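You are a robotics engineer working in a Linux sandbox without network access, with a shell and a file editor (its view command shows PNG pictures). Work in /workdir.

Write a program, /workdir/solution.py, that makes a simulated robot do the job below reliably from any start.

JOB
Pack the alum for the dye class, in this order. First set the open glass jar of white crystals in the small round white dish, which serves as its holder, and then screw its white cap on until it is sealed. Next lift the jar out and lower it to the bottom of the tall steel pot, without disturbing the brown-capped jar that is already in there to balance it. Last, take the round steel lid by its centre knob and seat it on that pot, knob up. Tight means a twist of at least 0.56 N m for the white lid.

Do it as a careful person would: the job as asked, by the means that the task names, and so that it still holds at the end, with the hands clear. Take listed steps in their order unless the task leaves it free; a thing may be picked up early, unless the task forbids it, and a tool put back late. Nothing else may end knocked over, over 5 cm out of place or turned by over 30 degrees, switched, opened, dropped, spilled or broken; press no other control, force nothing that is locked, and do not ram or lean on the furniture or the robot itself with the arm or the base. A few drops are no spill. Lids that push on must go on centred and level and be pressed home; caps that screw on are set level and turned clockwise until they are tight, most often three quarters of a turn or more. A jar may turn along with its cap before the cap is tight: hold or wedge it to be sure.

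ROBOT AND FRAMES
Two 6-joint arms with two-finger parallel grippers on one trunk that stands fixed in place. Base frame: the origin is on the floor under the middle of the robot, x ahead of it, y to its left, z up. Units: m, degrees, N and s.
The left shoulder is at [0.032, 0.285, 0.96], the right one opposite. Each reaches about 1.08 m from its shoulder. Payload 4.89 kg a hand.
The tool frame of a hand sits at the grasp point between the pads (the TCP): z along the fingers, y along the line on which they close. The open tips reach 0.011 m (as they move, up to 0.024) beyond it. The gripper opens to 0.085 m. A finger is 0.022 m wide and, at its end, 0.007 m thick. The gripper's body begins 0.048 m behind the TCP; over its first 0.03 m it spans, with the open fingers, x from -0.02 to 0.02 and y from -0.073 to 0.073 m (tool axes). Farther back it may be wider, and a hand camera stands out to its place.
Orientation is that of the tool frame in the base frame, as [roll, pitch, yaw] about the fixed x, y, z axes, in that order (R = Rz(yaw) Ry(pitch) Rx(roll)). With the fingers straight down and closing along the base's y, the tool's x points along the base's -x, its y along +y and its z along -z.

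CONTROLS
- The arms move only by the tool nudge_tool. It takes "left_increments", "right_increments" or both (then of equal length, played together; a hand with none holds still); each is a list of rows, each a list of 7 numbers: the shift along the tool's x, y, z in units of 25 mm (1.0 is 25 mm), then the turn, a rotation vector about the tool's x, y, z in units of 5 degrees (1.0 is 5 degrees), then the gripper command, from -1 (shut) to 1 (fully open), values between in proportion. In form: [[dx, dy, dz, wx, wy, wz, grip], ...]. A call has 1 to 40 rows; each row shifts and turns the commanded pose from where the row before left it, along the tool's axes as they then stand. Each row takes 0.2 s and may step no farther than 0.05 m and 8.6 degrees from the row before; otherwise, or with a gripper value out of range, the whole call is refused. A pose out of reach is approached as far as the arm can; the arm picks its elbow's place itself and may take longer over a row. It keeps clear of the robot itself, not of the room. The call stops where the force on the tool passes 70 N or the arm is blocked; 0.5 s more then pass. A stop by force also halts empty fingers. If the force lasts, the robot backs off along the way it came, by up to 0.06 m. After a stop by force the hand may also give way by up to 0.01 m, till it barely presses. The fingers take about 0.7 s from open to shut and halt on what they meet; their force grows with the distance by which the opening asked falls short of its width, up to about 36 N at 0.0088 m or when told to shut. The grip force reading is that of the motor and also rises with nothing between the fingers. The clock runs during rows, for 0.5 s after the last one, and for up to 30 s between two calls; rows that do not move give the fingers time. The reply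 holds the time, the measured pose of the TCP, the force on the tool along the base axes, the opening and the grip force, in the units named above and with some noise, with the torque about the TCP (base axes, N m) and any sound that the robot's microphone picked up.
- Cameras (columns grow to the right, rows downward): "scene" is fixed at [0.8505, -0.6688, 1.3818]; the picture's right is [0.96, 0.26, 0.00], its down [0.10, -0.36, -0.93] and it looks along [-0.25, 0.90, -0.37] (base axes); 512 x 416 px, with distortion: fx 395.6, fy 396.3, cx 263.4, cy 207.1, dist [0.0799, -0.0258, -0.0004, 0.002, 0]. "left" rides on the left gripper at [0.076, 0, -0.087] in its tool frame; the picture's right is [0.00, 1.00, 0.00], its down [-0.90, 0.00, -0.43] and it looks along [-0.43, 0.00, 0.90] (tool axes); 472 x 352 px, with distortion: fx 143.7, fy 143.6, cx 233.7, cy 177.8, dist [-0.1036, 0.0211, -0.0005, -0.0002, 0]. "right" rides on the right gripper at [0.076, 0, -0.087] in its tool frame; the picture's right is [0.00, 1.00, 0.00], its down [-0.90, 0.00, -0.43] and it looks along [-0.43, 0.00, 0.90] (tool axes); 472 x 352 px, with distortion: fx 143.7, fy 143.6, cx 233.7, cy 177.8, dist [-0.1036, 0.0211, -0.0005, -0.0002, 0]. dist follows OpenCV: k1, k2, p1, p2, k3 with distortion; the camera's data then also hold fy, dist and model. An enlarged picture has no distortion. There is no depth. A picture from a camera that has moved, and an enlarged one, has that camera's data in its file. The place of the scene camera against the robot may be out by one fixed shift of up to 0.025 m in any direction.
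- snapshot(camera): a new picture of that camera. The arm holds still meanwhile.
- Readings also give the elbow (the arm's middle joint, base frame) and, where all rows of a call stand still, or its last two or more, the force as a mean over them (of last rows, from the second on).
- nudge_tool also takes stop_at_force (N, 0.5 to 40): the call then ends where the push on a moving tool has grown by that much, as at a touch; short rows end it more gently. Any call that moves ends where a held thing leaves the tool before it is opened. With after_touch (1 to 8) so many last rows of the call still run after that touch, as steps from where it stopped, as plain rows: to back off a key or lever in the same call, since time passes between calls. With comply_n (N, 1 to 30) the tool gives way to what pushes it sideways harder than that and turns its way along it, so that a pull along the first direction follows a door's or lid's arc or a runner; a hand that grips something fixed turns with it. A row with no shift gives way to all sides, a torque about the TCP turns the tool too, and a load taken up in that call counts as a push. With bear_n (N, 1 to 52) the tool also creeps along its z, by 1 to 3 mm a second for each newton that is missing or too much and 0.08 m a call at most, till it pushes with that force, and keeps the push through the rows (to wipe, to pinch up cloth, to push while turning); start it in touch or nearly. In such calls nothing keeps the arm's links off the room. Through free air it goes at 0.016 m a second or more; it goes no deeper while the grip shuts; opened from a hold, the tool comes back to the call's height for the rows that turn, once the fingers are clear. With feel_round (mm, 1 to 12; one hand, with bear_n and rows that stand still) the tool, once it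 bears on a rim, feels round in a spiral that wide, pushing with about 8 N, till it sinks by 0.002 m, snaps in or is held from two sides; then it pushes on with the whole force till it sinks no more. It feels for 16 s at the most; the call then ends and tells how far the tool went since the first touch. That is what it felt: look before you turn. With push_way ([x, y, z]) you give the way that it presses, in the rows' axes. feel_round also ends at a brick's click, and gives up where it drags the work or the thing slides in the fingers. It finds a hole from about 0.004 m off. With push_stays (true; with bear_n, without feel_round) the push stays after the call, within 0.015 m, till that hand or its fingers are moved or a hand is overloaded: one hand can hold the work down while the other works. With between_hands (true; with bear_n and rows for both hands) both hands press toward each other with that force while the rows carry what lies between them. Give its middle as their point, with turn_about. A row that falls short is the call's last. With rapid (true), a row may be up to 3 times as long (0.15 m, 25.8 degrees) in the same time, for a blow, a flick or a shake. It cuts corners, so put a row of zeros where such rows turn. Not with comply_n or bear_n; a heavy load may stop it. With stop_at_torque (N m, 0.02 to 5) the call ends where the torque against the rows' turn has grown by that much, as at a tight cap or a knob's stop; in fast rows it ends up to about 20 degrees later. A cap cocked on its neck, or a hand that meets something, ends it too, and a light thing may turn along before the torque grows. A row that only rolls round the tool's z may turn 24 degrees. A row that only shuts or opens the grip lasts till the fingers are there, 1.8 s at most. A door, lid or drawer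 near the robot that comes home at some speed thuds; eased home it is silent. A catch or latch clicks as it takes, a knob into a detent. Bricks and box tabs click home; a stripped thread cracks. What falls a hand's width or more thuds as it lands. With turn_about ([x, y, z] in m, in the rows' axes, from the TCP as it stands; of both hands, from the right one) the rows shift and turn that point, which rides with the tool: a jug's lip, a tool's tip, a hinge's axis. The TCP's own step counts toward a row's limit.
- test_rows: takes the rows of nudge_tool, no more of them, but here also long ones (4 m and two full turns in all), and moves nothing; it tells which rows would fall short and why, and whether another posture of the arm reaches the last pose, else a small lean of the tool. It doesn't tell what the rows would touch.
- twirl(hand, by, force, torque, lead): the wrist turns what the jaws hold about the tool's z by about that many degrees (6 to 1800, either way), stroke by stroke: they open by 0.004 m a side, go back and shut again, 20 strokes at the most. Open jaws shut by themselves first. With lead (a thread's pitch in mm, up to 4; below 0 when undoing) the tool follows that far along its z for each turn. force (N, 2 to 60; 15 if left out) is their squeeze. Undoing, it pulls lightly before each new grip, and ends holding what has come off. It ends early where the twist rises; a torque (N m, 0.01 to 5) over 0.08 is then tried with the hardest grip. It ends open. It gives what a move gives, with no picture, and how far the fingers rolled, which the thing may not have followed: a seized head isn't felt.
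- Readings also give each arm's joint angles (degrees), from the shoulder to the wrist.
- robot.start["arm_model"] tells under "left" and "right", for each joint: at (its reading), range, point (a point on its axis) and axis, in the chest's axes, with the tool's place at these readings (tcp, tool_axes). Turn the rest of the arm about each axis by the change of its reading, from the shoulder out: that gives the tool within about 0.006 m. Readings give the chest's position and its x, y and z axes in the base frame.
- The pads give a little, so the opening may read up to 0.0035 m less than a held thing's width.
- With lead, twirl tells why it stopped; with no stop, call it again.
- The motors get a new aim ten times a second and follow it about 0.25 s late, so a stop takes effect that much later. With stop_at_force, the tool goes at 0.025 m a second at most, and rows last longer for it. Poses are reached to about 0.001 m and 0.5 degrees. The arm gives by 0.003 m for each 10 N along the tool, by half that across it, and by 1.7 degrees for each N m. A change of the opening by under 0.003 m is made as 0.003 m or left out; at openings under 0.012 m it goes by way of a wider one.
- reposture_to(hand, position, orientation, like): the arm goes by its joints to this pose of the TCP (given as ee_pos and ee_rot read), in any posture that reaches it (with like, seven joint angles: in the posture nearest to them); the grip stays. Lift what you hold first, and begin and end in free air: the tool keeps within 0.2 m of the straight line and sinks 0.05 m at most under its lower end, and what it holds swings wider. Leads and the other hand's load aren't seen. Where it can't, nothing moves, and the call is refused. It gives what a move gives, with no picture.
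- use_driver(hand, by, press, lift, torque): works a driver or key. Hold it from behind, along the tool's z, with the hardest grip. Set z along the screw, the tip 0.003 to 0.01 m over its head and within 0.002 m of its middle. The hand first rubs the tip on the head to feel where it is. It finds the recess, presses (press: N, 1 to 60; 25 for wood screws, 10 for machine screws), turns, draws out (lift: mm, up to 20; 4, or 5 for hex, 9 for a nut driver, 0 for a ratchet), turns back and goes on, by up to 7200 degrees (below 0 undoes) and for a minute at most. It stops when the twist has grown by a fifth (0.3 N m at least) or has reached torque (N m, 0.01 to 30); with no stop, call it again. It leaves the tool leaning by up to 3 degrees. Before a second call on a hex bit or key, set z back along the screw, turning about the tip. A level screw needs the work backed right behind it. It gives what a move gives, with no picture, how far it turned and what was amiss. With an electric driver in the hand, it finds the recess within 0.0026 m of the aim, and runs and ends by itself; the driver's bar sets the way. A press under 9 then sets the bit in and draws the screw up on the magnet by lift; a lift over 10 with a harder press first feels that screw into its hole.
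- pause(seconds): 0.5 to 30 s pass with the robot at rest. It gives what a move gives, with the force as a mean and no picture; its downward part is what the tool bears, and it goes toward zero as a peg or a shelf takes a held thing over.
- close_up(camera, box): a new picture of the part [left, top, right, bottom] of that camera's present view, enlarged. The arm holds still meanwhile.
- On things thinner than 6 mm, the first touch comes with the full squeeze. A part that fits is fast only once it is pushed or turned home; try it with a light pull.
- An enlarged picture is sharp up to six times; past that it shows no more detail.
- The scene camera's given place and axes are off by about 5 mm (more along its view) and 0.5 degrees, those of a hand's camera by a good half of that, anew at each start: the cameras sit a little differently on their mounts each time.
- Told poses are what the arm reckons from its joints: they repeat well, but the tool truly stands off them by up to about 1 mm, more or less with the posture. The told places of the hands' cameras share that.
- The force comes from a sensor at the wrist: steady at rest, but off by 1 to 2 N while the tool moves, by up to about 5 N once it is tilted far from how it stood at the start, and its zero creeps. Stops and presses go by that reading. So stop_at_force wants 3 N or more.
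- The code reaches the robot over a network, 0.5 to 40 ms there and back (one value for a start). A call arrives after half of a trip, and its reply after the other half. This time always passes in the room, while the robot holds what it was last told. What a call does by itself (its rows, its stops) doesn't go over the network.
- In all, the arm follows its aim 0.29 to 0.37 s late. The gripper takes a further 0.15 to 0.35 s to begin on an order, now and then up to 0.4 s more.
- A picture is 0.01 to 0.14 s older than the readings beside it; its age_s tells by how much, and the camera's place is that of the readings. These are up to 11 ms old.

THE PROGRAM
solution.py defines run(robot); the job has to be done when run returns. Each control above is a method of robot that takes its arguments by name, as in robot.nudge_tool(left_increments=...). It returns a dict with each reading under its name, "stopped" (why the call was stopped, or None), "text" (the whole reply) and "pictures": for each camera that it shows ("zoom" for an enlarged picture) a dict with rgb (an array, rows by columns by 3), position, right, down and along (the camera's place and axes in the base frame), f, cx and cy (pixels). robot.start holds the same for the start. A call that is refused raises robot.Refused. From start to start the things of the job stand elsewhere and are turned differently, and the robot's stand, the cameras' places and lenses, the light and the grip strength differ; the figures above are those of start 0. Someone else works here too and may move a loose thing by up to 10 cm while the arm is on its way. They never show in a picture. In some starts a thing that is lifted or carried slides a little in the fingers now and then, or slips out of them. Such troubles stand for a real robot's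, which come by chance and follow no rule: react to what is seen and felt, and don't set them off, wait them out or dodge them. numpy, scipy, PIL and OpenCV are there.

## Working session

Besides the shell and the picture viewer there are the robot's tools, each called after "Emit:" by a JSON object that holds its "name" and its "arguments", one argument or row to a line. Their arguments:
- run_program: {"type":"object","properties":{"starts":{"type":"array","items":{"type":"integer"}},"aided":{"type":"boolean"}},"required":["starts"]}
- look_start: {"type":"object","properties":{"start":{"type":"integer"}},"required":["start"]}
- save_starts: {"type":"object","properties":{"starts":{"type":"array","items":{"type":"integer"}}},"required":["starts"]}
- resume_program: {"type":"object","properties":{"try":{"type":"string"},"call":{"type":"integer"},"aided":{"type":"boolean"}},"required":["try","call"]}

Start 0 reads:
time_s: 0.0
left_ee_pos: [0.4264, 0.2075, 1.2663]
left_ee_rot: [-180.0, 0.0, -180.0]
left_contact_force: [0.0, 0.0, 0.0]
left_wrist_torque: [0.0, 0.0, 0.0]
left_gripper_width: 0.0851
left_finger_force: 0.0
left_joint angles: [11.7, -9.2, 0.0, 80.0, 70.8, 90.0, 11.7]
left_elbow: [-0.0079, 0.4269, 1.3791]
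right_ee_pos: [0.3608, -0.1431, 1.2659]
right_ee_rot: [-180.0, 0.0, -180.0]
right_contact_force: [0.0, 0.0, 0.0]
right_wrist_torque: [0.0, 0.0, 0.0]
right_gripper_width: 0.0851
right_finger_force: 0.1
right_joint angles: [23.5, -11.3, 0.0, 81.7, 70.4, 90.0, 23.5]
right_elbow: [-0.0189, -0.4471, 1.3771]
chest position: [-0.0001, -0.0001, 0.96]
chest axes: [[1.0, -0.0002, 0.0], [0.0002, 1.0, 0.0], [0.0, 0.0, 1.0]]
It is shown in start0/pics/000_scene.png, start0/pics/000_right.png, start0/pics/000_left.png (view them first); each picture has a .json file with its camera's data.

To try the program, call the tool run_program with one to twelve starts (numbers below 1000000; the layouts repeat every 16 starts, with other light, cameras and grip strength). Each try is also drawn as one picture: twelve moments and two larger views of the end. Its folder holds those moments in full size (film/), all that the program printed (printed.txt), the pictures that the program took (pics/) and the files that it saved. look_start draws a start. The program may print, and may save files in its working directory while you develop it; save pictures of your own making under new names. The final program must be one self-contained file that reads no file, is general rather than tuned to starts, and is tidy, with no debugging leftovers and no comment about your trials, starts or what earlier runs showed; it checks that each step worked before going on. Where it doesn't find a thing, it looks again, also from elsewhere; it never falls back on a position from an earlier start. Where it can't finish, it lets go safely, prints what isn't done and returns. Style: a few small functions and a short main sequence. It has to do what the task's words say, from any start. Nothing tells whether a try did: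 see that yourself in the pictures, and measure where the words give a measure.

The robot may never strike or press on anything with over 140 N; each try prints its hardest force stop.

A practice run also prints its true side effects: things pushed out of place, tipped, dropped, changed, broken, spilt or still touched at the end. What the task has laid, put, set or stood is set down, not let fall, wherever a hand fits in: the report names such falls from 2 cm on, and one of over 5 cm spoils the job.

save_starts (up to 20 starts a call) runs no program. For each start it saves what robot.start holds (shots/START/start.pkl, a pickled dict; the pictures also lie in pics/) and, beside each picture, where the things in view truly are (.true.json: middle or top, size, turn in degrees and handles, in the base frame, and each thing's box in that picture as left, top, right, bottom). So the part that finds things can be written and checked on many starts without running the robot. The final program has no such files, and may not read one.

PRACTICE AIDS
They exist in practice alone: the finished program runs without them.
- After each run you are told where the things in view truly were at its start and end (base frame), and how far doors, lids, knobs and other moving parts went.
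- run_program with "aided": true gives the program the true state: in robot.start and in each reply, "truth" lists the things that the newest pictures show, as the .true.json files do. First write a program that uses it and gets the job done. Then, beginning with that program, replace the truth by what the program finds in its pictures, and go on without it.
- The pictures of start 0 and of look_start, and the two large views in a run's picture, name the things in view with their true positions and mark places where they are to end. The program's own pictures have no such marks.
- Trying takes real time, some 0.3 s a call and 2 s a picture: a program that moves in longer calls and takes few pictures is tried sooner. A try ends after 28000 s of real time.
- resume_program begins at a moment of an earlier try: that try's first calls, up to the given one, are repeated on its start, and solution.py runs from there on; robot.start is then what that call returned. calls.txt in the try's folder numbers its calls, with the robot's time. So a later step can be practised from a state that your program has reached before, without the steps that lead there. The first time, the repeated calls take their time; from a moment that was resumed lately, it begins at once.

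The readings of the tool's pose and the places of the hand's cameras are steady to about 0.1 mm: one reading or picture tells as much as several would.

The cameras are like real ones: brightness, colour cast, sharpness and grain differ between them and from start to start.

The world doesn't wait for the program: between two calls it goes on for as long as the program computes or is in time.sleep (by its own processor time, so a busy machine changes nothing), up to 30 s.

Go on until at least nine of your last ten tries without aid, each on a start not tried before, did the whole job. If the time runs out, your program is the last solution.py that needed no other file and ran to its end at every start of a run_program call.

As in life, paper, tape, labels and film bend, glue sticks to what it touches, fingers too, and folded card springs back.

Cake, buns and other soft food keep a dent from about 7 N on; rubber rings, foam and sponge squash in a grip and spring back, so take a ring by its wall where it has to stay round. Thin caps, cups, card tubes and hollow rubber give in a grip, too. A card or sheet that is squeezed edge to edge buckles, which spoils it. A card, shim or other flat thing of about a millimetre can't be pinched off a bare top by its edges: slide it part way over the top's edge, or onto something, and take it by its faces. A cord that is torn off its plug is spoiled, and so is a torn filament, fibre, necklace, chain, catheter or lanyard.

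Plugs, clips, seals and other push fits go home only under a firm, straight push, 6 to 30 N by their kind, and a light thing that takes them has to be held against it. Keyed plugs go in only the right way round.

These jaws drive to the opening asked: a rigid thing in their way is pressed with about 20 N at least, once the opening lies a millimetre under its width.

```bash
cd /workdir; ls -laR . | head -50; cat start0/pics/*.json; nproc; free -g; python3 -c "import cv2, scipy, numpy; print(cv2.__version__, scipy.__version__, numpy.__version__)"; pip list 2>/dev/null
```

```text
.:
total 16
drwxr-xr-x  4 agent agent 4096 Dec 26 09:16 .
drwxr-xr-x 22 root  root  4096 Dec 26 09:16 ..
drwxr-xr-x  2 agent agent 4096 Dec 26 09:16 pics
drwxr-xr-x  3 agent agent 4096 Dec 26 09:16 start0

./pics:
total 8
drwxr-xr-x 2 agent agent 4096 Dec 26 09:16 .
drwxr-xr-x 4 agent agent 4096 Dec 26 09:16 ..

./start0:
total 12
drwxr-xr-x 3 agent agent 4096 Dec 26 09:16 .
drwxr-xr-x 4 agent agent 4096 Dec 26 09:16 ..
drwxr-xr-x 2 agent agent 4096 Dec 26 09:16 pics

./start0/pics:
total 828
drwxr-xr-x 2 agent agent   4096 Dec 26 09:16 .
drwxr-xr-x 3 agent agent   4096 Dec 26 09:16 ..
-rw-r--r-- 1 agent agent    277 Jan  1  1970 000_left.json
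-rw-r--r-- 1 agent agent 238917 Jan  1  1970 000_left.png
-rw-r--r-- 1 agent agent    278 Jan  1  1970 000_right.json
-rw-r--r-- 1 agent agent 229744 Jan  1  1970 000_right.png
-rw-r--r-- 1 agent agent    276 Jan  1  1970 000_scene.json
-rw-r--r-- 1 agent agent 349844 Jan  1  1970 000_scene.png
{"position": [0.3502, 0.2075, 1.3535], "right": [0.0003, 1.0, -0.0001], "down": [0.9025, -0.0003, 0.4309], "along": [0.4309, -0.0002, -0.9025], "f": 143.7, "cx": 233.7, "cy": 177.8, "fy": 143.6, "dist": [-0.1036, 0.0211, -0.0005, -0.0002, 0], "model": "radial", "age_s": 0.036}{"position": [0.2848, -0.1435, 1.3532], "right": [-0.0002, 1.0, -0.0007], "down": [0.9022, 0.0005, 0.4314], "along": [0.4314, -0.0005, -0.9022], "f": 143.7, "cx": 233.7, "cy": 177.8, "fy": 143.6, "dist": [-0.1036, 0.0211, -0.0005, -0.0002, 0], "model": "radial", "age_s": 0.033}{"position": [0.8505, -0.6688, 1.3818], "right": [0.9644, 0.2646, 0.0], "down": [0.0977, -0.3561, -0.9293], "along": [-0.2459, 0.8962, -0.3692], "f": 395.6, "cx": 263.4, "cy": 207.1, "fy": 396.3, "dist": [0.0799, -0.0258, -0.0004, 0.002, 0], "model": "radial", "age_s": 0.053}2
               total        used        free      shared  buff/cache   available
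Mem:               3           0           3           0           0           3
Swap:              0           0           0
4.12.0 1.16.1 2.3.5
```

View /workdir/start0/pics/000_scene.png

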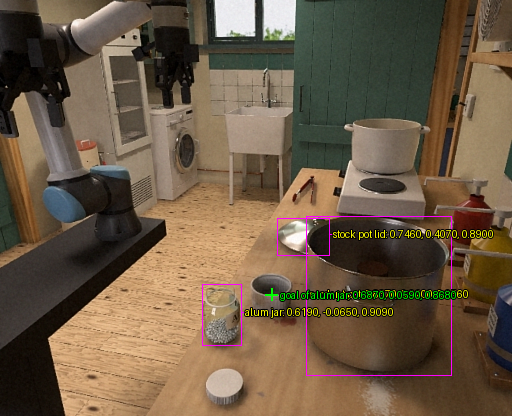

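View /workdir/start0/pics/000_right.png

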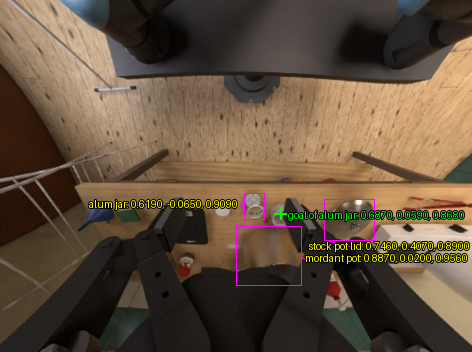

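View /workdir/start0/pics/000_left.png

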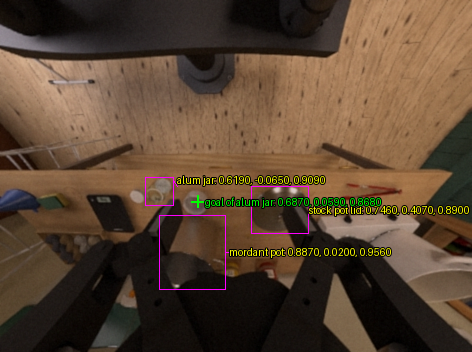

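Emit:
{"name": "save_starts", "arguments": {
  "starts": [0,1,2,3,4,5,6,7,8,9,10,11,12,13,14,15]
}}

```text
shots/0: start.pkl, pics/000_scene.true.json, pics/000_right.true.json, pics/000_left.true.json
shots/1: start.pkl, pics/000_scene.true.json, pics/000_right.true.json, pics/000_left.true.json
shots/2: start.pkl, pics/000_scene.true.json, pics/000_right.true.json, pics/000_left.true.json
shots/3: start.pkl, pics/000_scene.true.json, pics/000_right.true.json, pics/000_left.true.json
shots/4: start.pkl, pics/000_scene.true.json, pics/000_right.true.json, pics/000_left.true.json
shots/5: start.pkl, pics/000_scene.true.json, pics/000_right.true.json, pics/000_left.true.json
shots/6: start.pkl, pics/000_scene.true.json, pics/000_right.true.json, pics/000_left.true.json
shots/7: start.pkl, pics/000_scene.true.json, pics/000_right.true.json, pics/000_left.true.json
shots/8: start.pkl, pics/000_scene.true.json, pics/000_right.true.json, pics/000_left.true.json
shots/9: start.pkl, pics/000_scene.true.json, pics/000_right.true.json, pics/000_left.true.json
shots/10: start.pkl, pics/000_scene.true.json, pics/000_right.true.json, pics/000_left.true.json
shots/11: start.pkl, pics/000_scene.true.json, pics/000_right.true.json, pics/000_left.true.json
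shots/12: start.pkl, pics/000_scene.true.json, pics/000_right.true.json, pics/000_left.true.json
shots/13: start.pkl, pics/000_scene.true.json, pics/000_right.true.json, pics/000_left.true.json
shots/14: start.pkl, pics/000_scene.true.json, pics/000_right.true.json, pics/000_left.true.json
shots/15: start.pkl, pics/000_scene.true.json, pics/000_right.true.json, pics/000_left.true.json
```

```bash
cd /workdir; cat shots/0/pics/000_scene.true.json; echo; cat shots/0/pics/000_left.true.json; echo; python3 -c "
import pickle
d=pickle.load(open('shots/0/start.pkl','rb'))
for k,v in d.items():
    if k=='pictures':
        for c,p in v.items(): print(c,{a:(b if a!='rgb' else b.shape) for a,b in p.items()})
    else: print(k,repr(v))
"
python3 -c "
from PIL import Image
for g in range(4):
    im=Image.new('RGB',(1024*2,832*2))
    for i in range(4):
        im.paste(Image.open(f'shots/{g*4+i}/pics/000_scene.png').resize((1024,832),Image.LANCZOS),((i%2)*1024,(i//2)*832))
    im.save(f'pics/m{g}.png')
"
```

```text
{"time_s": 0.0, "things": [{"name": "alum jar", "centre": [0.619, -0.065, 0.909], "size": [0.07, 0.07, 0.098], "yaw": 104.0, "tilt": 0, "foot_top_z": [0.86, 0.958], "box": [202, 284, 241, 345]}, {"name": "weighing dish", "top": [0.687, 0.059, 0.868], "size": [0.058, 0.058], "yaw": 27.0}, {"name": "mordant pot", "centre": [0.887, 0.02, 0.956], "size": [0.308, 0.243, 0.191], "yaw": -91.0, "tilt": 0, "foot_top_z": [0.86, 1.051], "handles": [[0.885, -0.13, 1.021], [0.89, 0.17, 1.021]], "box": [306, 216, 451, 375]}, {"name": "stock pot lid", "centre": [0.746, 0.407, 0.89], "size": [0.245, 0.245, 0.06], "yaw": -71.0, "tilt": 0, "foot_top_z": [0.86, 0.92], "handles": [[0.746, 0.407, 0.914]], "box": [277, 218, 329, 255]}]}
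{"time_s": 0.0, "things": [{"name": "alum jar", "centre": [0.619, -0.065, 0.909], "size": [0.07, 0.07, 0.098], "yaw": 104.0, "tilt": 0, "foot_top_z": [0.86, 0.958], "box": [145, 177, 173, 205]}, {"name": "weighing dish", "top": [0.687, 0.059, 0.868], "size": [0.058, 0.058], "yaw": 27.0}, {"name": "mordant pot", "centre": [0.887, 0.02, 0.956], "size": [0.308, 0.243, 0.191], "yaw": -91.0, "tilt": 0, "foot_top_z": [0.86, 1.051], "handles": [[0.885, -0.13, 1.021], [0.89, 0.17, 1.021]], "box": [159, 215, 225, 289]}, {"name": "stock pot lid", "centre": [0.746, 0.407, 0.89], "size": [0.245, 0.245, 0.06], "yaw": -71.0, "tilt": 0, "foot_top_z": [0.86, 0.92], "handles": [[0.746, 0.407, 0.914]], "box": [251, 186, 308, 233]}]}
stopped None
text 'time_s: 0.0\nleft_ee_pos: [0.4264, 0.2075, 1.2663]\nleft_ee_rot: [-180.0, 0.0, -180.0]\nleft_contact_force: [0.0, 0.0, 0.0]\nleft_wrist_torque: [0.0, 0.0, 0.0]\nleft_gripper_width: 0.0851\nleft_finger_force: 0.0\nleft_joint angles: [11.7, -9.2, 0.0, 80.0, 70.8, 90.0, 11.7]\nleft_elbow: [-0.0079, 0.4269, 1.3791]\nright_ee_pos: [0.3608, -0.1431, 1.2659]\nright_ee_rot: [-180.0, 0.0, -180.0]\nright_contact_force: [0.0, 0.0, 0.0]\nright_wrist_torque: [0.0, 0.0, 0.0]\nright_gripper_width: 0.0851\nright_finger_force: 0.1\nright_joint angles: [23.5, -11.3, 0.0, 81.7, 70.4, 90.0, 23.5]\nright_elbow: [-0.0189, -0.4471, 1.3771]\nchest position: [-0.0001, -0.0001, 0.96]\nchest axes: [[1.0, -0.0002, 0.0], [0.0002, 1.0, 0.0], [0.0, 0.0, 1.0]]'
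time_s 0.0
left_ee_pos [0.4264, 0.2075, 1.2663]
left_ee_rot [-180.0, 0.0, -180.0]
left_contact_force [0.0, 0.0, 0.0]
left_wrist_torque [0.0, 0.0, 0.0]
left_gripper_width 0.0851
left_finger_force 0.0
left_joint angles [11.7, -9.2, 0.0, 80.0, 70.8, 90.0, 11.7]
left_elbow [-0.0079, 0.4269, 1.3791]
right_ee_pos [0.3608, -0.1431, 1.2659]
right_ee_rot [-180.0, 0.0, -180.0]
right_contact_force [0.0, 0.0, 0.0]
right_wrist_torque [0.0, 0.0, 0.0]
right_gripper_width 0.0851
right_finger_force 0.1
right_joint angles [23.5, -11.3, 0.0, 81.7, 70.4, 90.0, 23.5]
right_elbow [-0.0189, -0.4471, 1.3771]
chest position [-0.0001, -0.0001, 0.96]
chest axes [[1.0, -0.0002, 0.0], [0.0002, 1.0, 0.0], [0.0, 0.0, 1.0]]
scene {'position': array([ 0.8505, -0.6688,  1.3818]), 'right': array([0.9644, 0.2646, 0.    ]), 'down': array([ 0.0977, -0.3561, -0.9293]), 'along': array([-0.2459,  0.8962, -0.3692]), 'f': 395.6, 'cx': 263.4, 'cy': 207.1, 'fy': 396.3, 'dist': array([ 0.0799, -0.0258, -0.0004,  0.002 ,  0.    ]), 'model': 'radial', 'age_s': 0.053, 'rgb': (416, 512, 3)}
right {'position': array([ 0.2848, -0.1435,  1.3532]), 'right': array([-2.e-04,  1.e+00, -7.e-04]), 'down': array([9.022e-01, 5.000e-04, 4.314e-01]), 'along': array([ 4.314e-01, -5.000e-04, -9.022e-01]), 'f': 143.7, 'cx': 233.7, 'cy': 177.8, 'fy': 143.6, 'dist': array([-0.1036,  0.0211, -0.0005, -0.0002,  0.    ]), 'model': 'radial', 'age_s': 0.033, 'rgb': (352, 472, 3)}
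left {'position': array([0.3502, 0.2075, 1.3535]), 'right': array([ 3.e-04,  1.e+00, -1.e-04]), 'down': array([ 9.025e-01, -3.000e-04,  4.309e-01]), 'along': array([ 4.309e-01, -2.000e-04, -9.025e-01]), 'f': 143.7, 'cx': 233.7, 'cy': 177.8, 'fy': 143.6, 'dist': array([-0.1036,  0.0211, -0.0005, -0.0002,  0.    ]), 'model': 'radial', 'age_s': 0.036, 'rgb': (352, 472, 3)}
arm_model {'left': {'at': [11.66, -9.24, 0.0, 80.05, 70.79, 90.0, 11.65], 'range': [[-170.0, 170.0], [-95.0, 112.0], [0.0, 0.0], [2.0, 164.0], [-66.0, 273.0], [-170.0, 170.0], [-175.0, 175.0]], 'point': [[0.06, 0.42, 0.0], [0.0321, 0.2848, 0.0], [0.0321, 0.2848, 0.0], [-0.0083, 0.4269, 0.4195], [0.3543, 0.3521, 0.5484], [0.3286, 0.2277, 0.5484], [0.4265, 0.2075, 0.4484]], 'axis': [[0.0, 0.0, -1.0], [0.2021, 0.9794, 0.0], [0.0, 0.0, 0.0], [0.2021, 0.9794, 0.0], [-0.2021, -0.9794, 0.0], [0.9794, -0.2021, -0.0002], [0.0002, -0.0001, 1.0]], 'slides': [False, False, False, False, False, False, False], 'tcp': [0.4265, 0.2075, 0.3063], 'tool_axes': [[-1.0, 0.0002, 0.0002], [0.0002, 1.0, 0.0001], [-0.0002, 0.0001, -1.0]]}, 'right': {'at': [23.53, -11.27, 0.0, 81.7, 70.42, 90.01, 23.49], 'range': [[-170.0, 170.0], [-95.0, 112.0], [0.0, 0.0], [2.0, 164.0], [-66.0, 273.0], [-170.0, 170.0], [-175.0, 175.0]], 'point': [[0.06, -0.42, 0.0], [0.0049, -0.2935, 0.0], [0.0049, -0.2935, 0.0], [-0.0189, -0.4467, 0.4168], [0.3197, -0.2993, 0.5481], [0.269, -0.1828, 0.5481], [0.3607, -0.143, 0.4481]], 'axis': [[0.0, 0.0, 1.0], [-0.3992, 0.9169, 0.0], [0.0, 0.0, 0.0], [-0.3992, 0.9169, 0.0], [0.3992, -0.9169, 0.0], [-0.9169, -0.3992, 0.0002], [-0.0001, -0.0003, -1.0]], 'slides': [False, False, False, False, False, False, False], 'tcp': [0.3607, -0.143, 0.306], 'tool_axes': [[-1.0, -0.0006, 0.0001], [-0.0006, 1.0, -0.0003], [-0.0001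, -0.0003, -1.0]]}}
```

View /workdir/pics/m0.png

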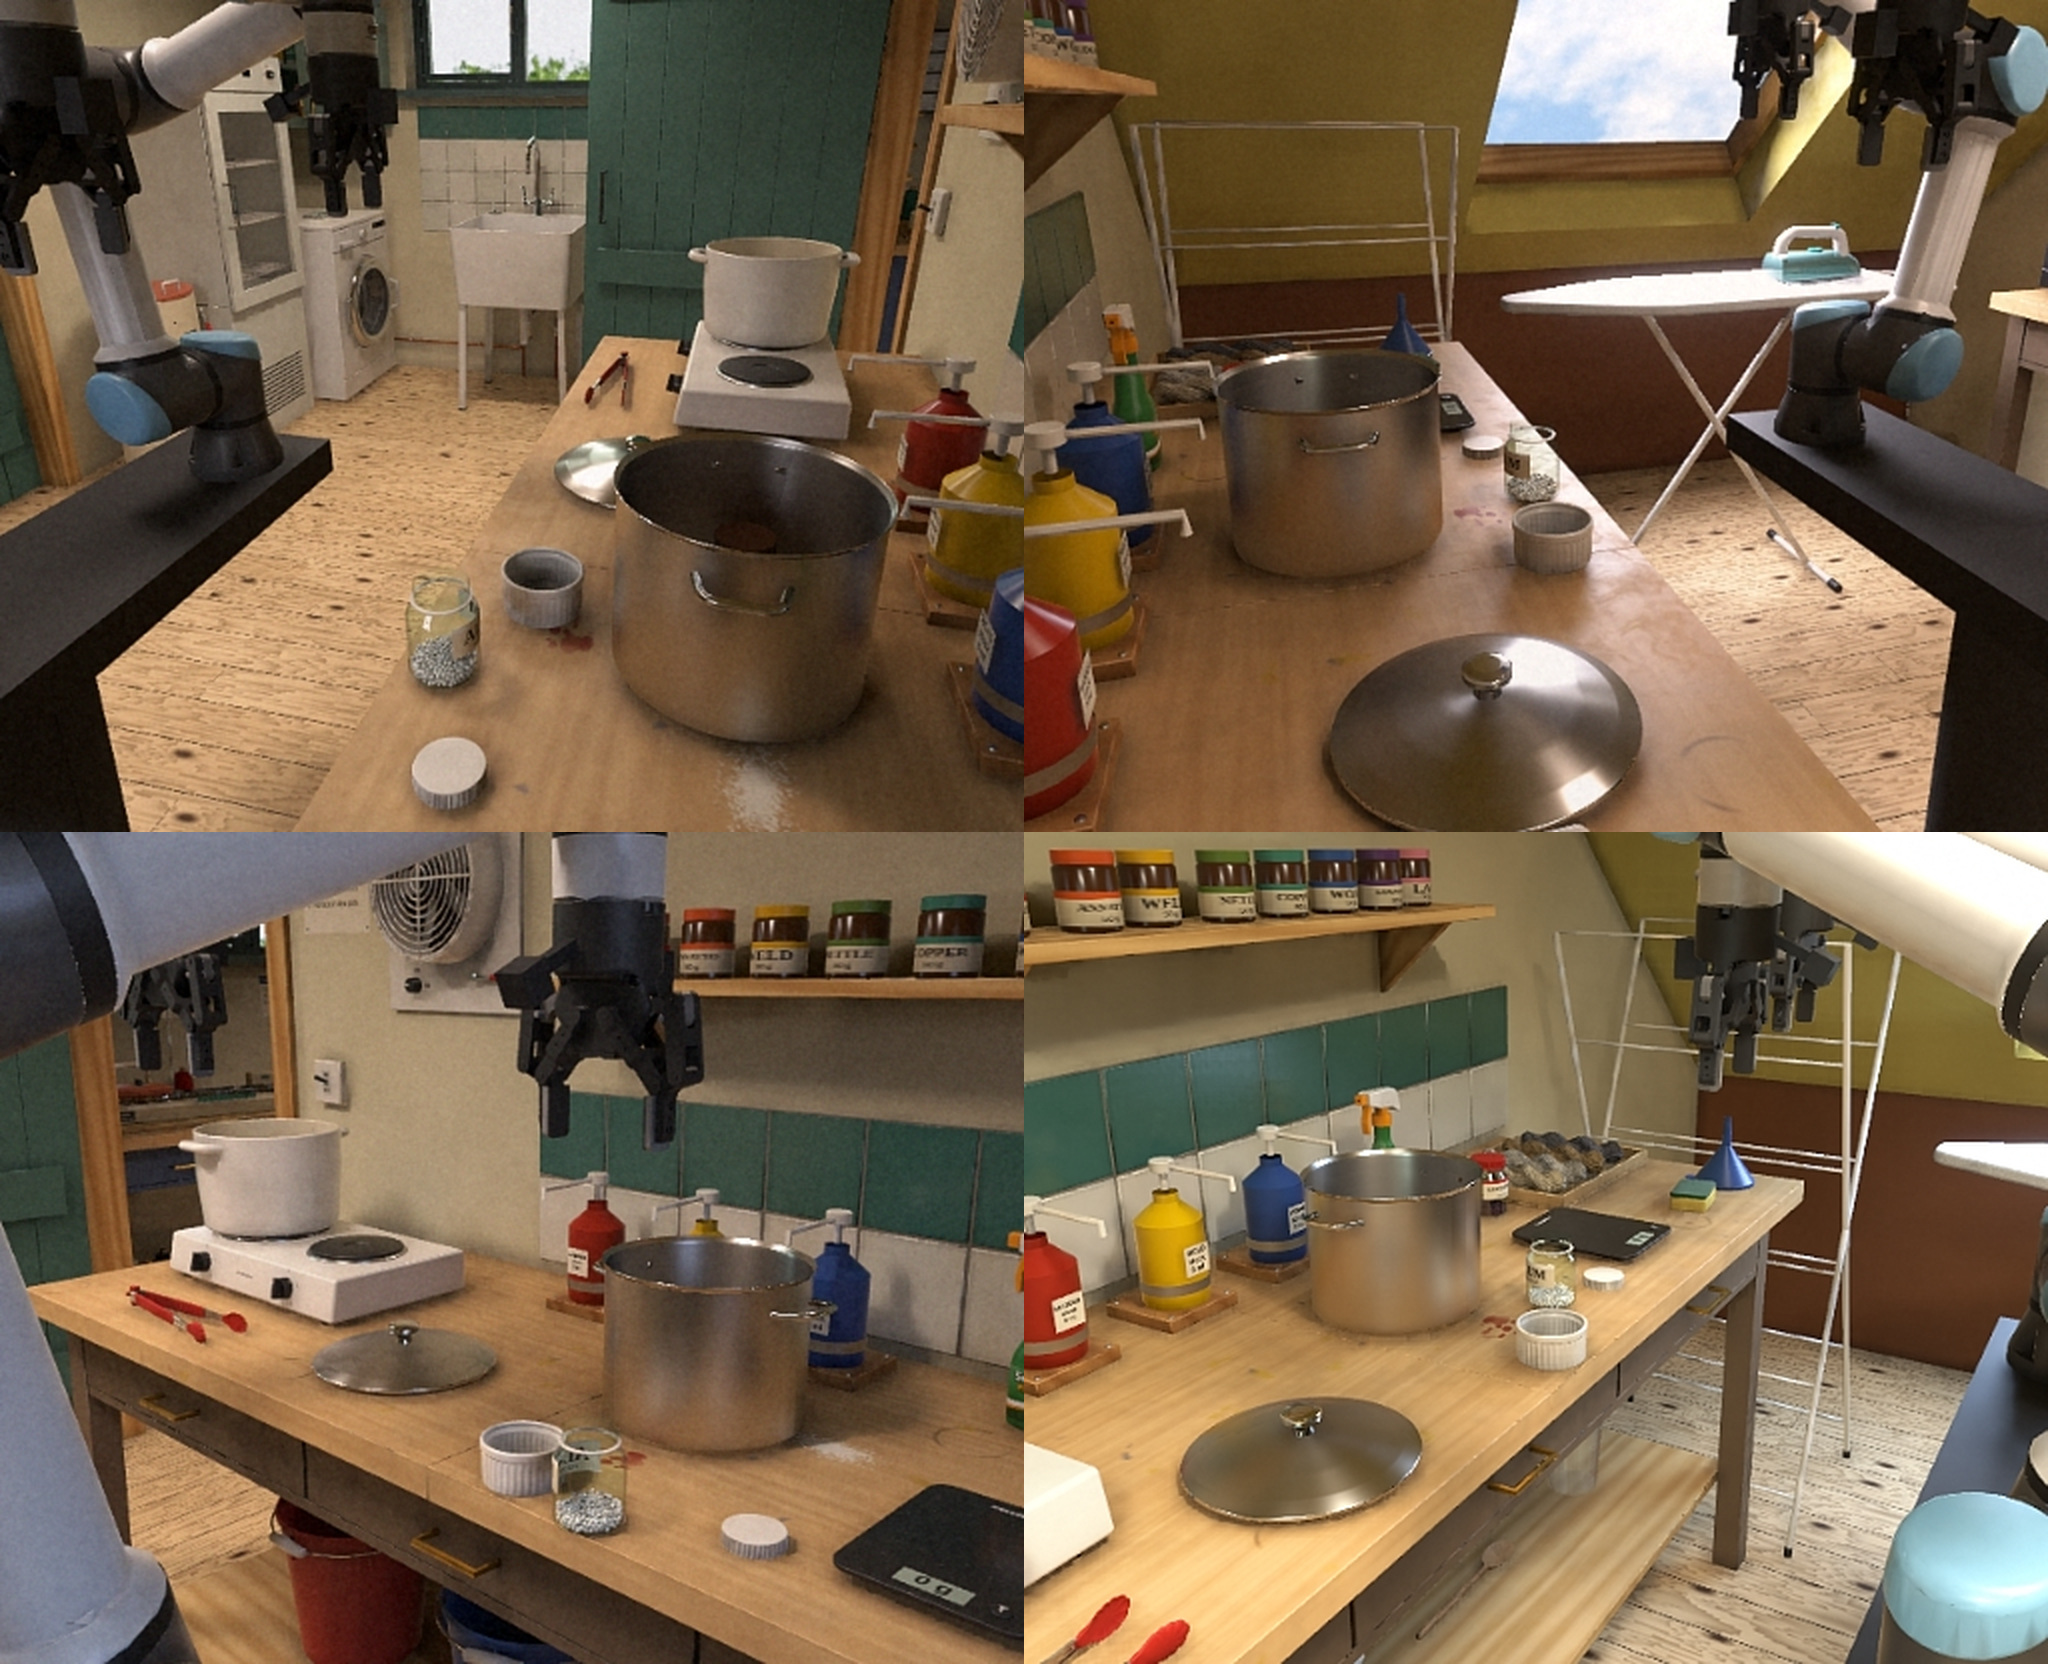

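```bash
cd /workdir; python3 -c "
import json,pickle
for s in range(16):
    th={}
    for c in ['scene','left','right']:
        for t in json.load(open(f'shots/{s}/pics/000_{c}.true.json'))['things']: th[t['name']]=t
    d=pickle.load(open(f'shots/{s}/start.pkl','rb'))
    print(s,d['left_ee_pos'],d['right_ee_pos'],d['left_ee_rot'],d['chest position'],d['pictures']['scene']['position'],d['pictures']['left']['f'],d['pictures']['left']['rgb'].shape,d['pictures']['scene']['f'],d['pictures']['scene']['rgb'].shape)
    for n,t in th.items(): print('   ',n,t.get('centre',t.get('top')),t['size'],t['yaw'],t.get('foot_top_z'),t.get('handles',''))
"
```

```text
0 [0.4264, 0.2075, 1.2663] [0.3608, -0.1431, 1.2659] [-180.0, 0.0, -180.0] [-0.0001, -0.0001, 0.96] [ 0.8505 -0.6688  1.3818] 143.7 (352, 472, 3) 395.6 (416, 512, 3)
    alum jar [0.619, -0.065, 0.909] [0.07, 0.07, 0.098] 104.0 [0.86, 0.958] 
    weighing dish [0.687, 0.059, 0.868] [0.058, 0.058] 27.0 None 
    mordant pot [0.887, 0.02, 0.956] [0.308, 0.243, 0.191] -91.0 [0.86, 1.051] [[0.885, -0.13, 1.021], [0.89, 0.17, 1.021]]
    stock pot lid [0.746, 0.407, 0.89] [0.245, 0.245, 0.06] -71.0 [0.86, 0.92] [[0.746, 0.407, 0.914]]
1 [0.3713, 0.1132, 1.2866] [0.3366, -0.1928, 1.3259] [-180.0, 0.0, 179.9] [0.0001, 0.0, 0.9601] [0.9356 0.8734 1.3424] 143.7 (352, 472, 3) 453.8 (416, 512, 3)
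    alum jar [0.644, -0.175, 0.909] [0.07, 0.07, 0.098] 91.0 [0.86, 0.958] 
    weighing dish [0.669, -0.004, 0.868] [0.058, 0.058] -17.0 None 
    mordant pot [0.887, -0.13, 0.956] [0.308, 0.243, 0.191] -91.0 [0.86, 1.051] [[0.885, -0.28, 1.021], [0.89, 0.02, 1.021]]
    stock pot lid [0.805, 0.261, 0.89] [0.245, 0.245, 0.06] -58.0 [0.86, 0.92] [[0.805, 0.261, 0.914]]
2 [0.3717, 0.1105, 1.2912] [0.4463, -0.3397, 1.2657] [180.0, 0.1, -180.0] [-0.0, -0.0, 0.9597] [-0.1471 -0.848   1.3808] 143.7 (352, 472, 3) 561.4 (416, 512, 3)
    alum jar [0.596, -0.204, 0.909] [0.07, 0.07, 0.098] -177.0 [0.86, 0.958] 
    weighing dish [0.618, -0.096, 0.868] [0.058, 0.058] 0.0 None 
    mordant pot [0.887, -0.13, 0.956] [0.308, 0.243, 0.191] -91.0 [0.86, 1.051] [[0.885, -0.28, 1.021], [0.89, 0.02, 1.021]]
    stock pot lid [0.758, 0.259, 0.89] [0.245, 0.245, 0.06] 31.0 [0.86, 0.92] [[0.758, 0.259, 0.914]]
3 [0.369, 0.12, 1.2665] [0.4147, -0.2299, 1.2662] [180.0, 0.0, -180.0] [0.0001, 0.0001, 0.96] [0.0158 1.1451 1.489 ] 143.7 (352, 472, 3) 561.4 (416, 512, 3)
    alum jar [0.703, -0.141, 0.909] [0.07, 0.07, 0.098] 146.0 [0.86, 0.958] 
    weighing dish [0.618, 0.013, 0.868] [0.058, 0.058] 146.0 None 
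    mordant pot [0.887, -0.03, 0.956] [0.308, 0.243, 0.191] -91.0 [0.86, 1.051] [[0.885, -0.18, 1.021], [0.89, 0.12, 1.021]]
    stock pot lid [0.722, 0.36, 0.89] [0.245, 0.245, 0.06] 133.0 [0.86, 0.92] [[0.722, 0.36, 0.914]]
4 [0.3542, 0.1595, 1.2933] [0.3698, -0.1183, 1.2915] [-180.0, 0.1, 180.0] [0.0, 0.0, 0.9599] [0.4212 1.0249 1.2828] 143.7 (352, 472, 3) 456.0 (416, 512, 3)
    alum jar [0.742, -0.079, 0.909] [0.07, 0.07, 0.098] -43.0 [0.86, 0.958] 
    weighing dish [0.75, 0.061, 0.868] [0.058, 0.058] -156.0 None 
    mordant pot [0.937, 0.02, 0.956] [0.308, 0.243, 0.191] -91.0 [0.86, 1.051] [[0.935, -0.13, 1.021], [0.94, 0.17, 1.021]]
    stock pot lid [0.736, 0.437, 0.89] [0.245, 0.245, 0.06] -3.0 [0.86, 0.92] [[0.736, 0.437, 0.914]]
5 [0.3753, 0.0975, 1.2668] [0.4288, -0.2022, 1.2661] [-179.9, 0.1, 179.9] [0.0, 0.0001, 0.9601] [ 0.0509 -0.5483  1.2501] 143.7 (352, 472, 3) 463.2 (416, 512, 3)
    alum jar [0.703, -0.151, 0.909] [0.07, 0.07, 0.098] -58.0 [0.86, 0.958] 
    weighing dish [0.619, -0.041, 0.868] [0.058, 0.058] -90.0 None 
    mordant pot [0.887, -0.13, 0.956] [0.308, 0.243, 0.191] -91.0 [0.86, 1.051] [[0.885, -0.28, 1.021], [0.89, 0.02, 1.021]]
    stock pot lid [0.802, 0.273, 0.89] [0.245, 0.245, 0.06] -67.0 [0.86, 0.92] [[0.802, 0.273, 0.914]]
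6 [0.3617, 0.1409, 1.3284] [0.4335, -0.1922, 1.2661] [-180.0, 0.1, 180.0] [0.0001, 0.0001, 0.96] [ 0.3662 -0.6824  1.4423] 143.7 (352, 472, 3) 476.2 (416, 512, 3)
    alum jar [0.672, -0.163, 0.909] [0.07, 0.07, 0.098] 99.0 [0.86, 0.958] 
    weighing dish [0.737, -0.043, 0.868] [0.058, 0.058] 65.0 None 
    mordant pot [0.937, -0.08, 0.956] [0.308, 0.243, 0.191] -91.0 [0.86, 1.051] [[0.935, -0.23, 1.021], [0.94, 0.07, 1.021]]
    stock pot lid [0.869, 0.27, 0.89] [0.245, 0.245, 0.06] -61.0 [0.86, 0.92] [[0.869, 0.27, 0.914]]
7 [0.3648, 0.1312, 1.3355] [0.3489, -0.1699, 1.3036] [180.0, 0.0, 179.9] [0.0001, -0.0001, 0.9601] [0.7833 0.9511 1.4755] 143.7 (352, 472, 3) 417.0 (416, 512, 3)
    alum jar [0.605, -0.031, 0.909] [0.07, 0.07, 0.098] 93.0 [0.86, 0.958] 
    weighing dish [0.634, 0.079, 0.868] [0.058, 0.058] 99.0 None 
    mordant pot [0.887, -0.03, 0.956] [0.308, 0.243, 0.191] -91.0 [0.86, 1.051] [[0.885, -0.18, 1.021], [0.89, 0.12, 1.021]]
    stock pot lid [0.857, 0.344, 0.89] [0.245, 0.245, 0.06] -21.0 [0.86, 0.92] [[0.857, 0.344, 0.914]]
8 [0.3739, 0.1029, 1.3249] [0.3474, -0.1738, 1.317] [-179.9, 0.0, -180.0] [-0.0, 0.0, 0.96] [ 0.1921 -0.6065  1.3958] 143.7 (352, 472, 3) 441.2 (416, 512, 3)
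    alum jar [0.711, -0.188, 0.909] [0.07, 0.07, 0.098] -81.0 [0.86, 0.958] 
    weighing dish [0.622, -0.031, 0.868] [0.058, 0.058] 20.0 None 
    mordant pot [0.887, -0.08, 0.956] [0.308, 0.243, 0.191] -91.0 [0.86, 1.051] [[0.885, -0.23, 1.021], [0.89, 0.07, 1.021]]
    stock pot lid [0.801, 0.284, 0.89] [0.245, 0.245, 0.06] 14.0 [0.86, 0.92] [[0.801, 0.284, 0.914]]
9 [0.372, 0.1108, 1.2909] [0.3455, -0.1764, 1.305] [-180.0, -0.1, 180.0] [-0.0001, 0.0, 0.96] [ 0.5047 -0.7908  1.3994] 143.7 (352, 472, 3) 446.3 (416, 512, 3)
    alum jar [0.714, -0.174, 0.909] [0.07, 0.07, 0.098] -14.0 [0.86, 0.958] 
    weighing dish [0.61, -0.046, 0.868] [0.058, 0.058] 102.0 None 
    mordant pot [0.887, -0.13, 0.956] [0.308, 0.243, 0.191] -91.0 [0.86, 1.051] [[0.885, -0.28, 1.021], [0.89, 0.02, 1.021]]
    stock pot lid [0.796, 0.22, 0.89] [0.245, 0.245, 0.06] -127.0 [0.86, 0.92] [[0.796, 0.22, 0.914]]
10 [0.3658, 0.1303, 1.2909] [0.4217, -0.2161, 1.2666] [-180.0, -0.1, 180.0] [0.0001, -0.0002, 0.96] [0.5531 1.0575 1.2535] 143.7 (352, 472, 3) 484.3 (416, 512, 3)
    alum jar [0.624, -0.074, 0.909] [0.07, 0.07, 0.098] -110.0 [0.86, 0.958] 
    weighing dish [0.618, 0.045, 0.868] [0.058, 0.058] -154.0 None 
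    mordant pot [0.887, 0.02, 0.956] [0.308, 0.243, 0.191] -91.0 [0.86, 1.051] [[0.885, -0.13, 1.021], [0.89, 0.17, 1.021]]
    stock pot lid [0.818, 0.418, 0.89] [0.245, 0.245, 0.06] -176.0 [0.86, 0.92] [[0.818, 0.418, 0.914]]
11 [0.4336, 0.1919, 1.2664] [0.3664, -0.1282, 1.2661] [-180.0, 0.0, 180.0] [0.0001, -0.0002, 0.96] [1.0793 1.0063 1.2458] 143.7 (352, 472, 3) 508.7 (416, 512, 3)
    alum jar [0.676, -0.074, 0.909] [0.07, 0.07, 0.098] 69.0 [0.86, 0.958] 
    weighing dish [0.688, 0.132, 0.868] [0.058, 0.058] 13.0 None 
    mordant pot [0.937, 0.02, 0.956] [0.308, 0.243, 0.191] -91.0 [0.86, 1.051] [[0.935, -0.13, 1.021], [0.94, 0.17, 1.021]]
    stock pot lid [0.811, 0.397, 0.89] [0.245, 0.245, 0.06] 43.0 [0.86, 0.92] [[0.811, 0.397, 0.914]]
12 [0.3741, 0.1029, 1.2667] [0.3627, -0.3051, 1.3657] [-180.0, 0.0, 180.0] [0.0002, -0.0, 0.9601] [ 0.156  -0.7519  1.2486] 143.7 (352, 472, 3) 455.0 (416, 512, 3)
    alum jar [0.631, -0.255, 0.909] [0.07, 0.07, 0.098] 101.0 [0.86, 0.958] 
    weighing dish [0.63, -0.092, 0.868] [0.058, 0.058] 124.0 None 
    mordant pot [0.887, -0.13, 0.956] [0.308, 0.243, 0.191] -91.0 [0.86, 1.051] [[0.885, -0.28, 1.021], [0.89, 0.02, 1.021]]
    stock pot lid [0.821, 0.226, 0.89] [0.245, 0.245, 0.06] -94.0 [0.86, 0.92] [[0.821, 0.226, 0.914]]
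13 [0.3532, 0.1591, 1.3188] [0.3479, -0.1721, 1.3137] [-180.0, 0.2, 179.8] [0.0001, 0.0001, 0.9599] [0.0418 0.7509 1.3088] 143.7 (352, 472, 3) 461.0 (416, 512, 3)
    alum jar [0.607, -0.104, 0.909] [0.07, 0.07, 0.098] -98.0 [0.86, 0.958] 
    weighing dish [0.614, 0.074, 0.868] [0.058, 0.058] 119.0 None 
    mordant pot [0.887, -0.03, 0.956] [0.308, 0.243, 0.191] -91.0 [0.86, 1.051] [[0.885, -0.18, 1.021], [0.89, 0.12, 1.021]]
    stock pot lid [0.703, 0.34, 0.89] [0.245, 0.245, 0.06] -112.0 [0.86, 0.92] [[0.703, 0.34, 0.914]]
14 [0.3491, 0.169, 1.2968] [0.3747, -0.099, 1.3283] [180.0, -0.2, 180.0] [0.0001, 0.0, 0.9601] [0.0401 0.8095 1.4098] 143.7 (352, 472, 3) 457.1 (416, 512, 3)
    alum jar [0.708, -0.042, 0.909] [0.07, 0.07, 0.098] -70.0 [0.86, 0.958] 
    weighing dish [0.65, 0.163, 0.868] [0.058, 0.058] 137.0 None 
    mordant pot [0.887, 0.07, 0.956] [0.308, 0.243, 0.191] -91.0 [0.86, 1.051] [[0.885, -0.08, 1.021], [0.89, 0.22, 1.021]]
    stock pot lid [0.833, 0.451, 0.89] [0.245, 0.245, 0.06] 33.0 [0.86, 0.92] [[0.833, 0.451, 0.914]]
15 [0.3627, 0.1379, 1.2661] [0.333, -0.1998, 1.3523] [-180.0, 0.0, 180.0] [0.0002, 0.0002, 0.96] [ 0.2004 -0.7158  1.2587] 143.7 (352, 472, 3) 480.2 (416, 512, 3)
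    alum jar [0.753, -0.181, 0.909] [0.07, 0.07, 0.098] 142.0 [0.86, 0.958] 
    weighing dish [0.724, -0.048, 0.868] [0.058, 0.058] 90.0 None 
    mordant pot [0.937, -0.08, 0.956] [0.308, 0.243, 0.191] -91.0 [0.86, 1.051] [[0.935, -0.23, 1.021], [0.94, 0.07, 1.021]]
    stock pot lid [0.788, 0.244, 0.89] [0.245, 0.245, 0.06] 9.0 [0.86, 0.92] [[0.788, 0.244, 0.914]]
```

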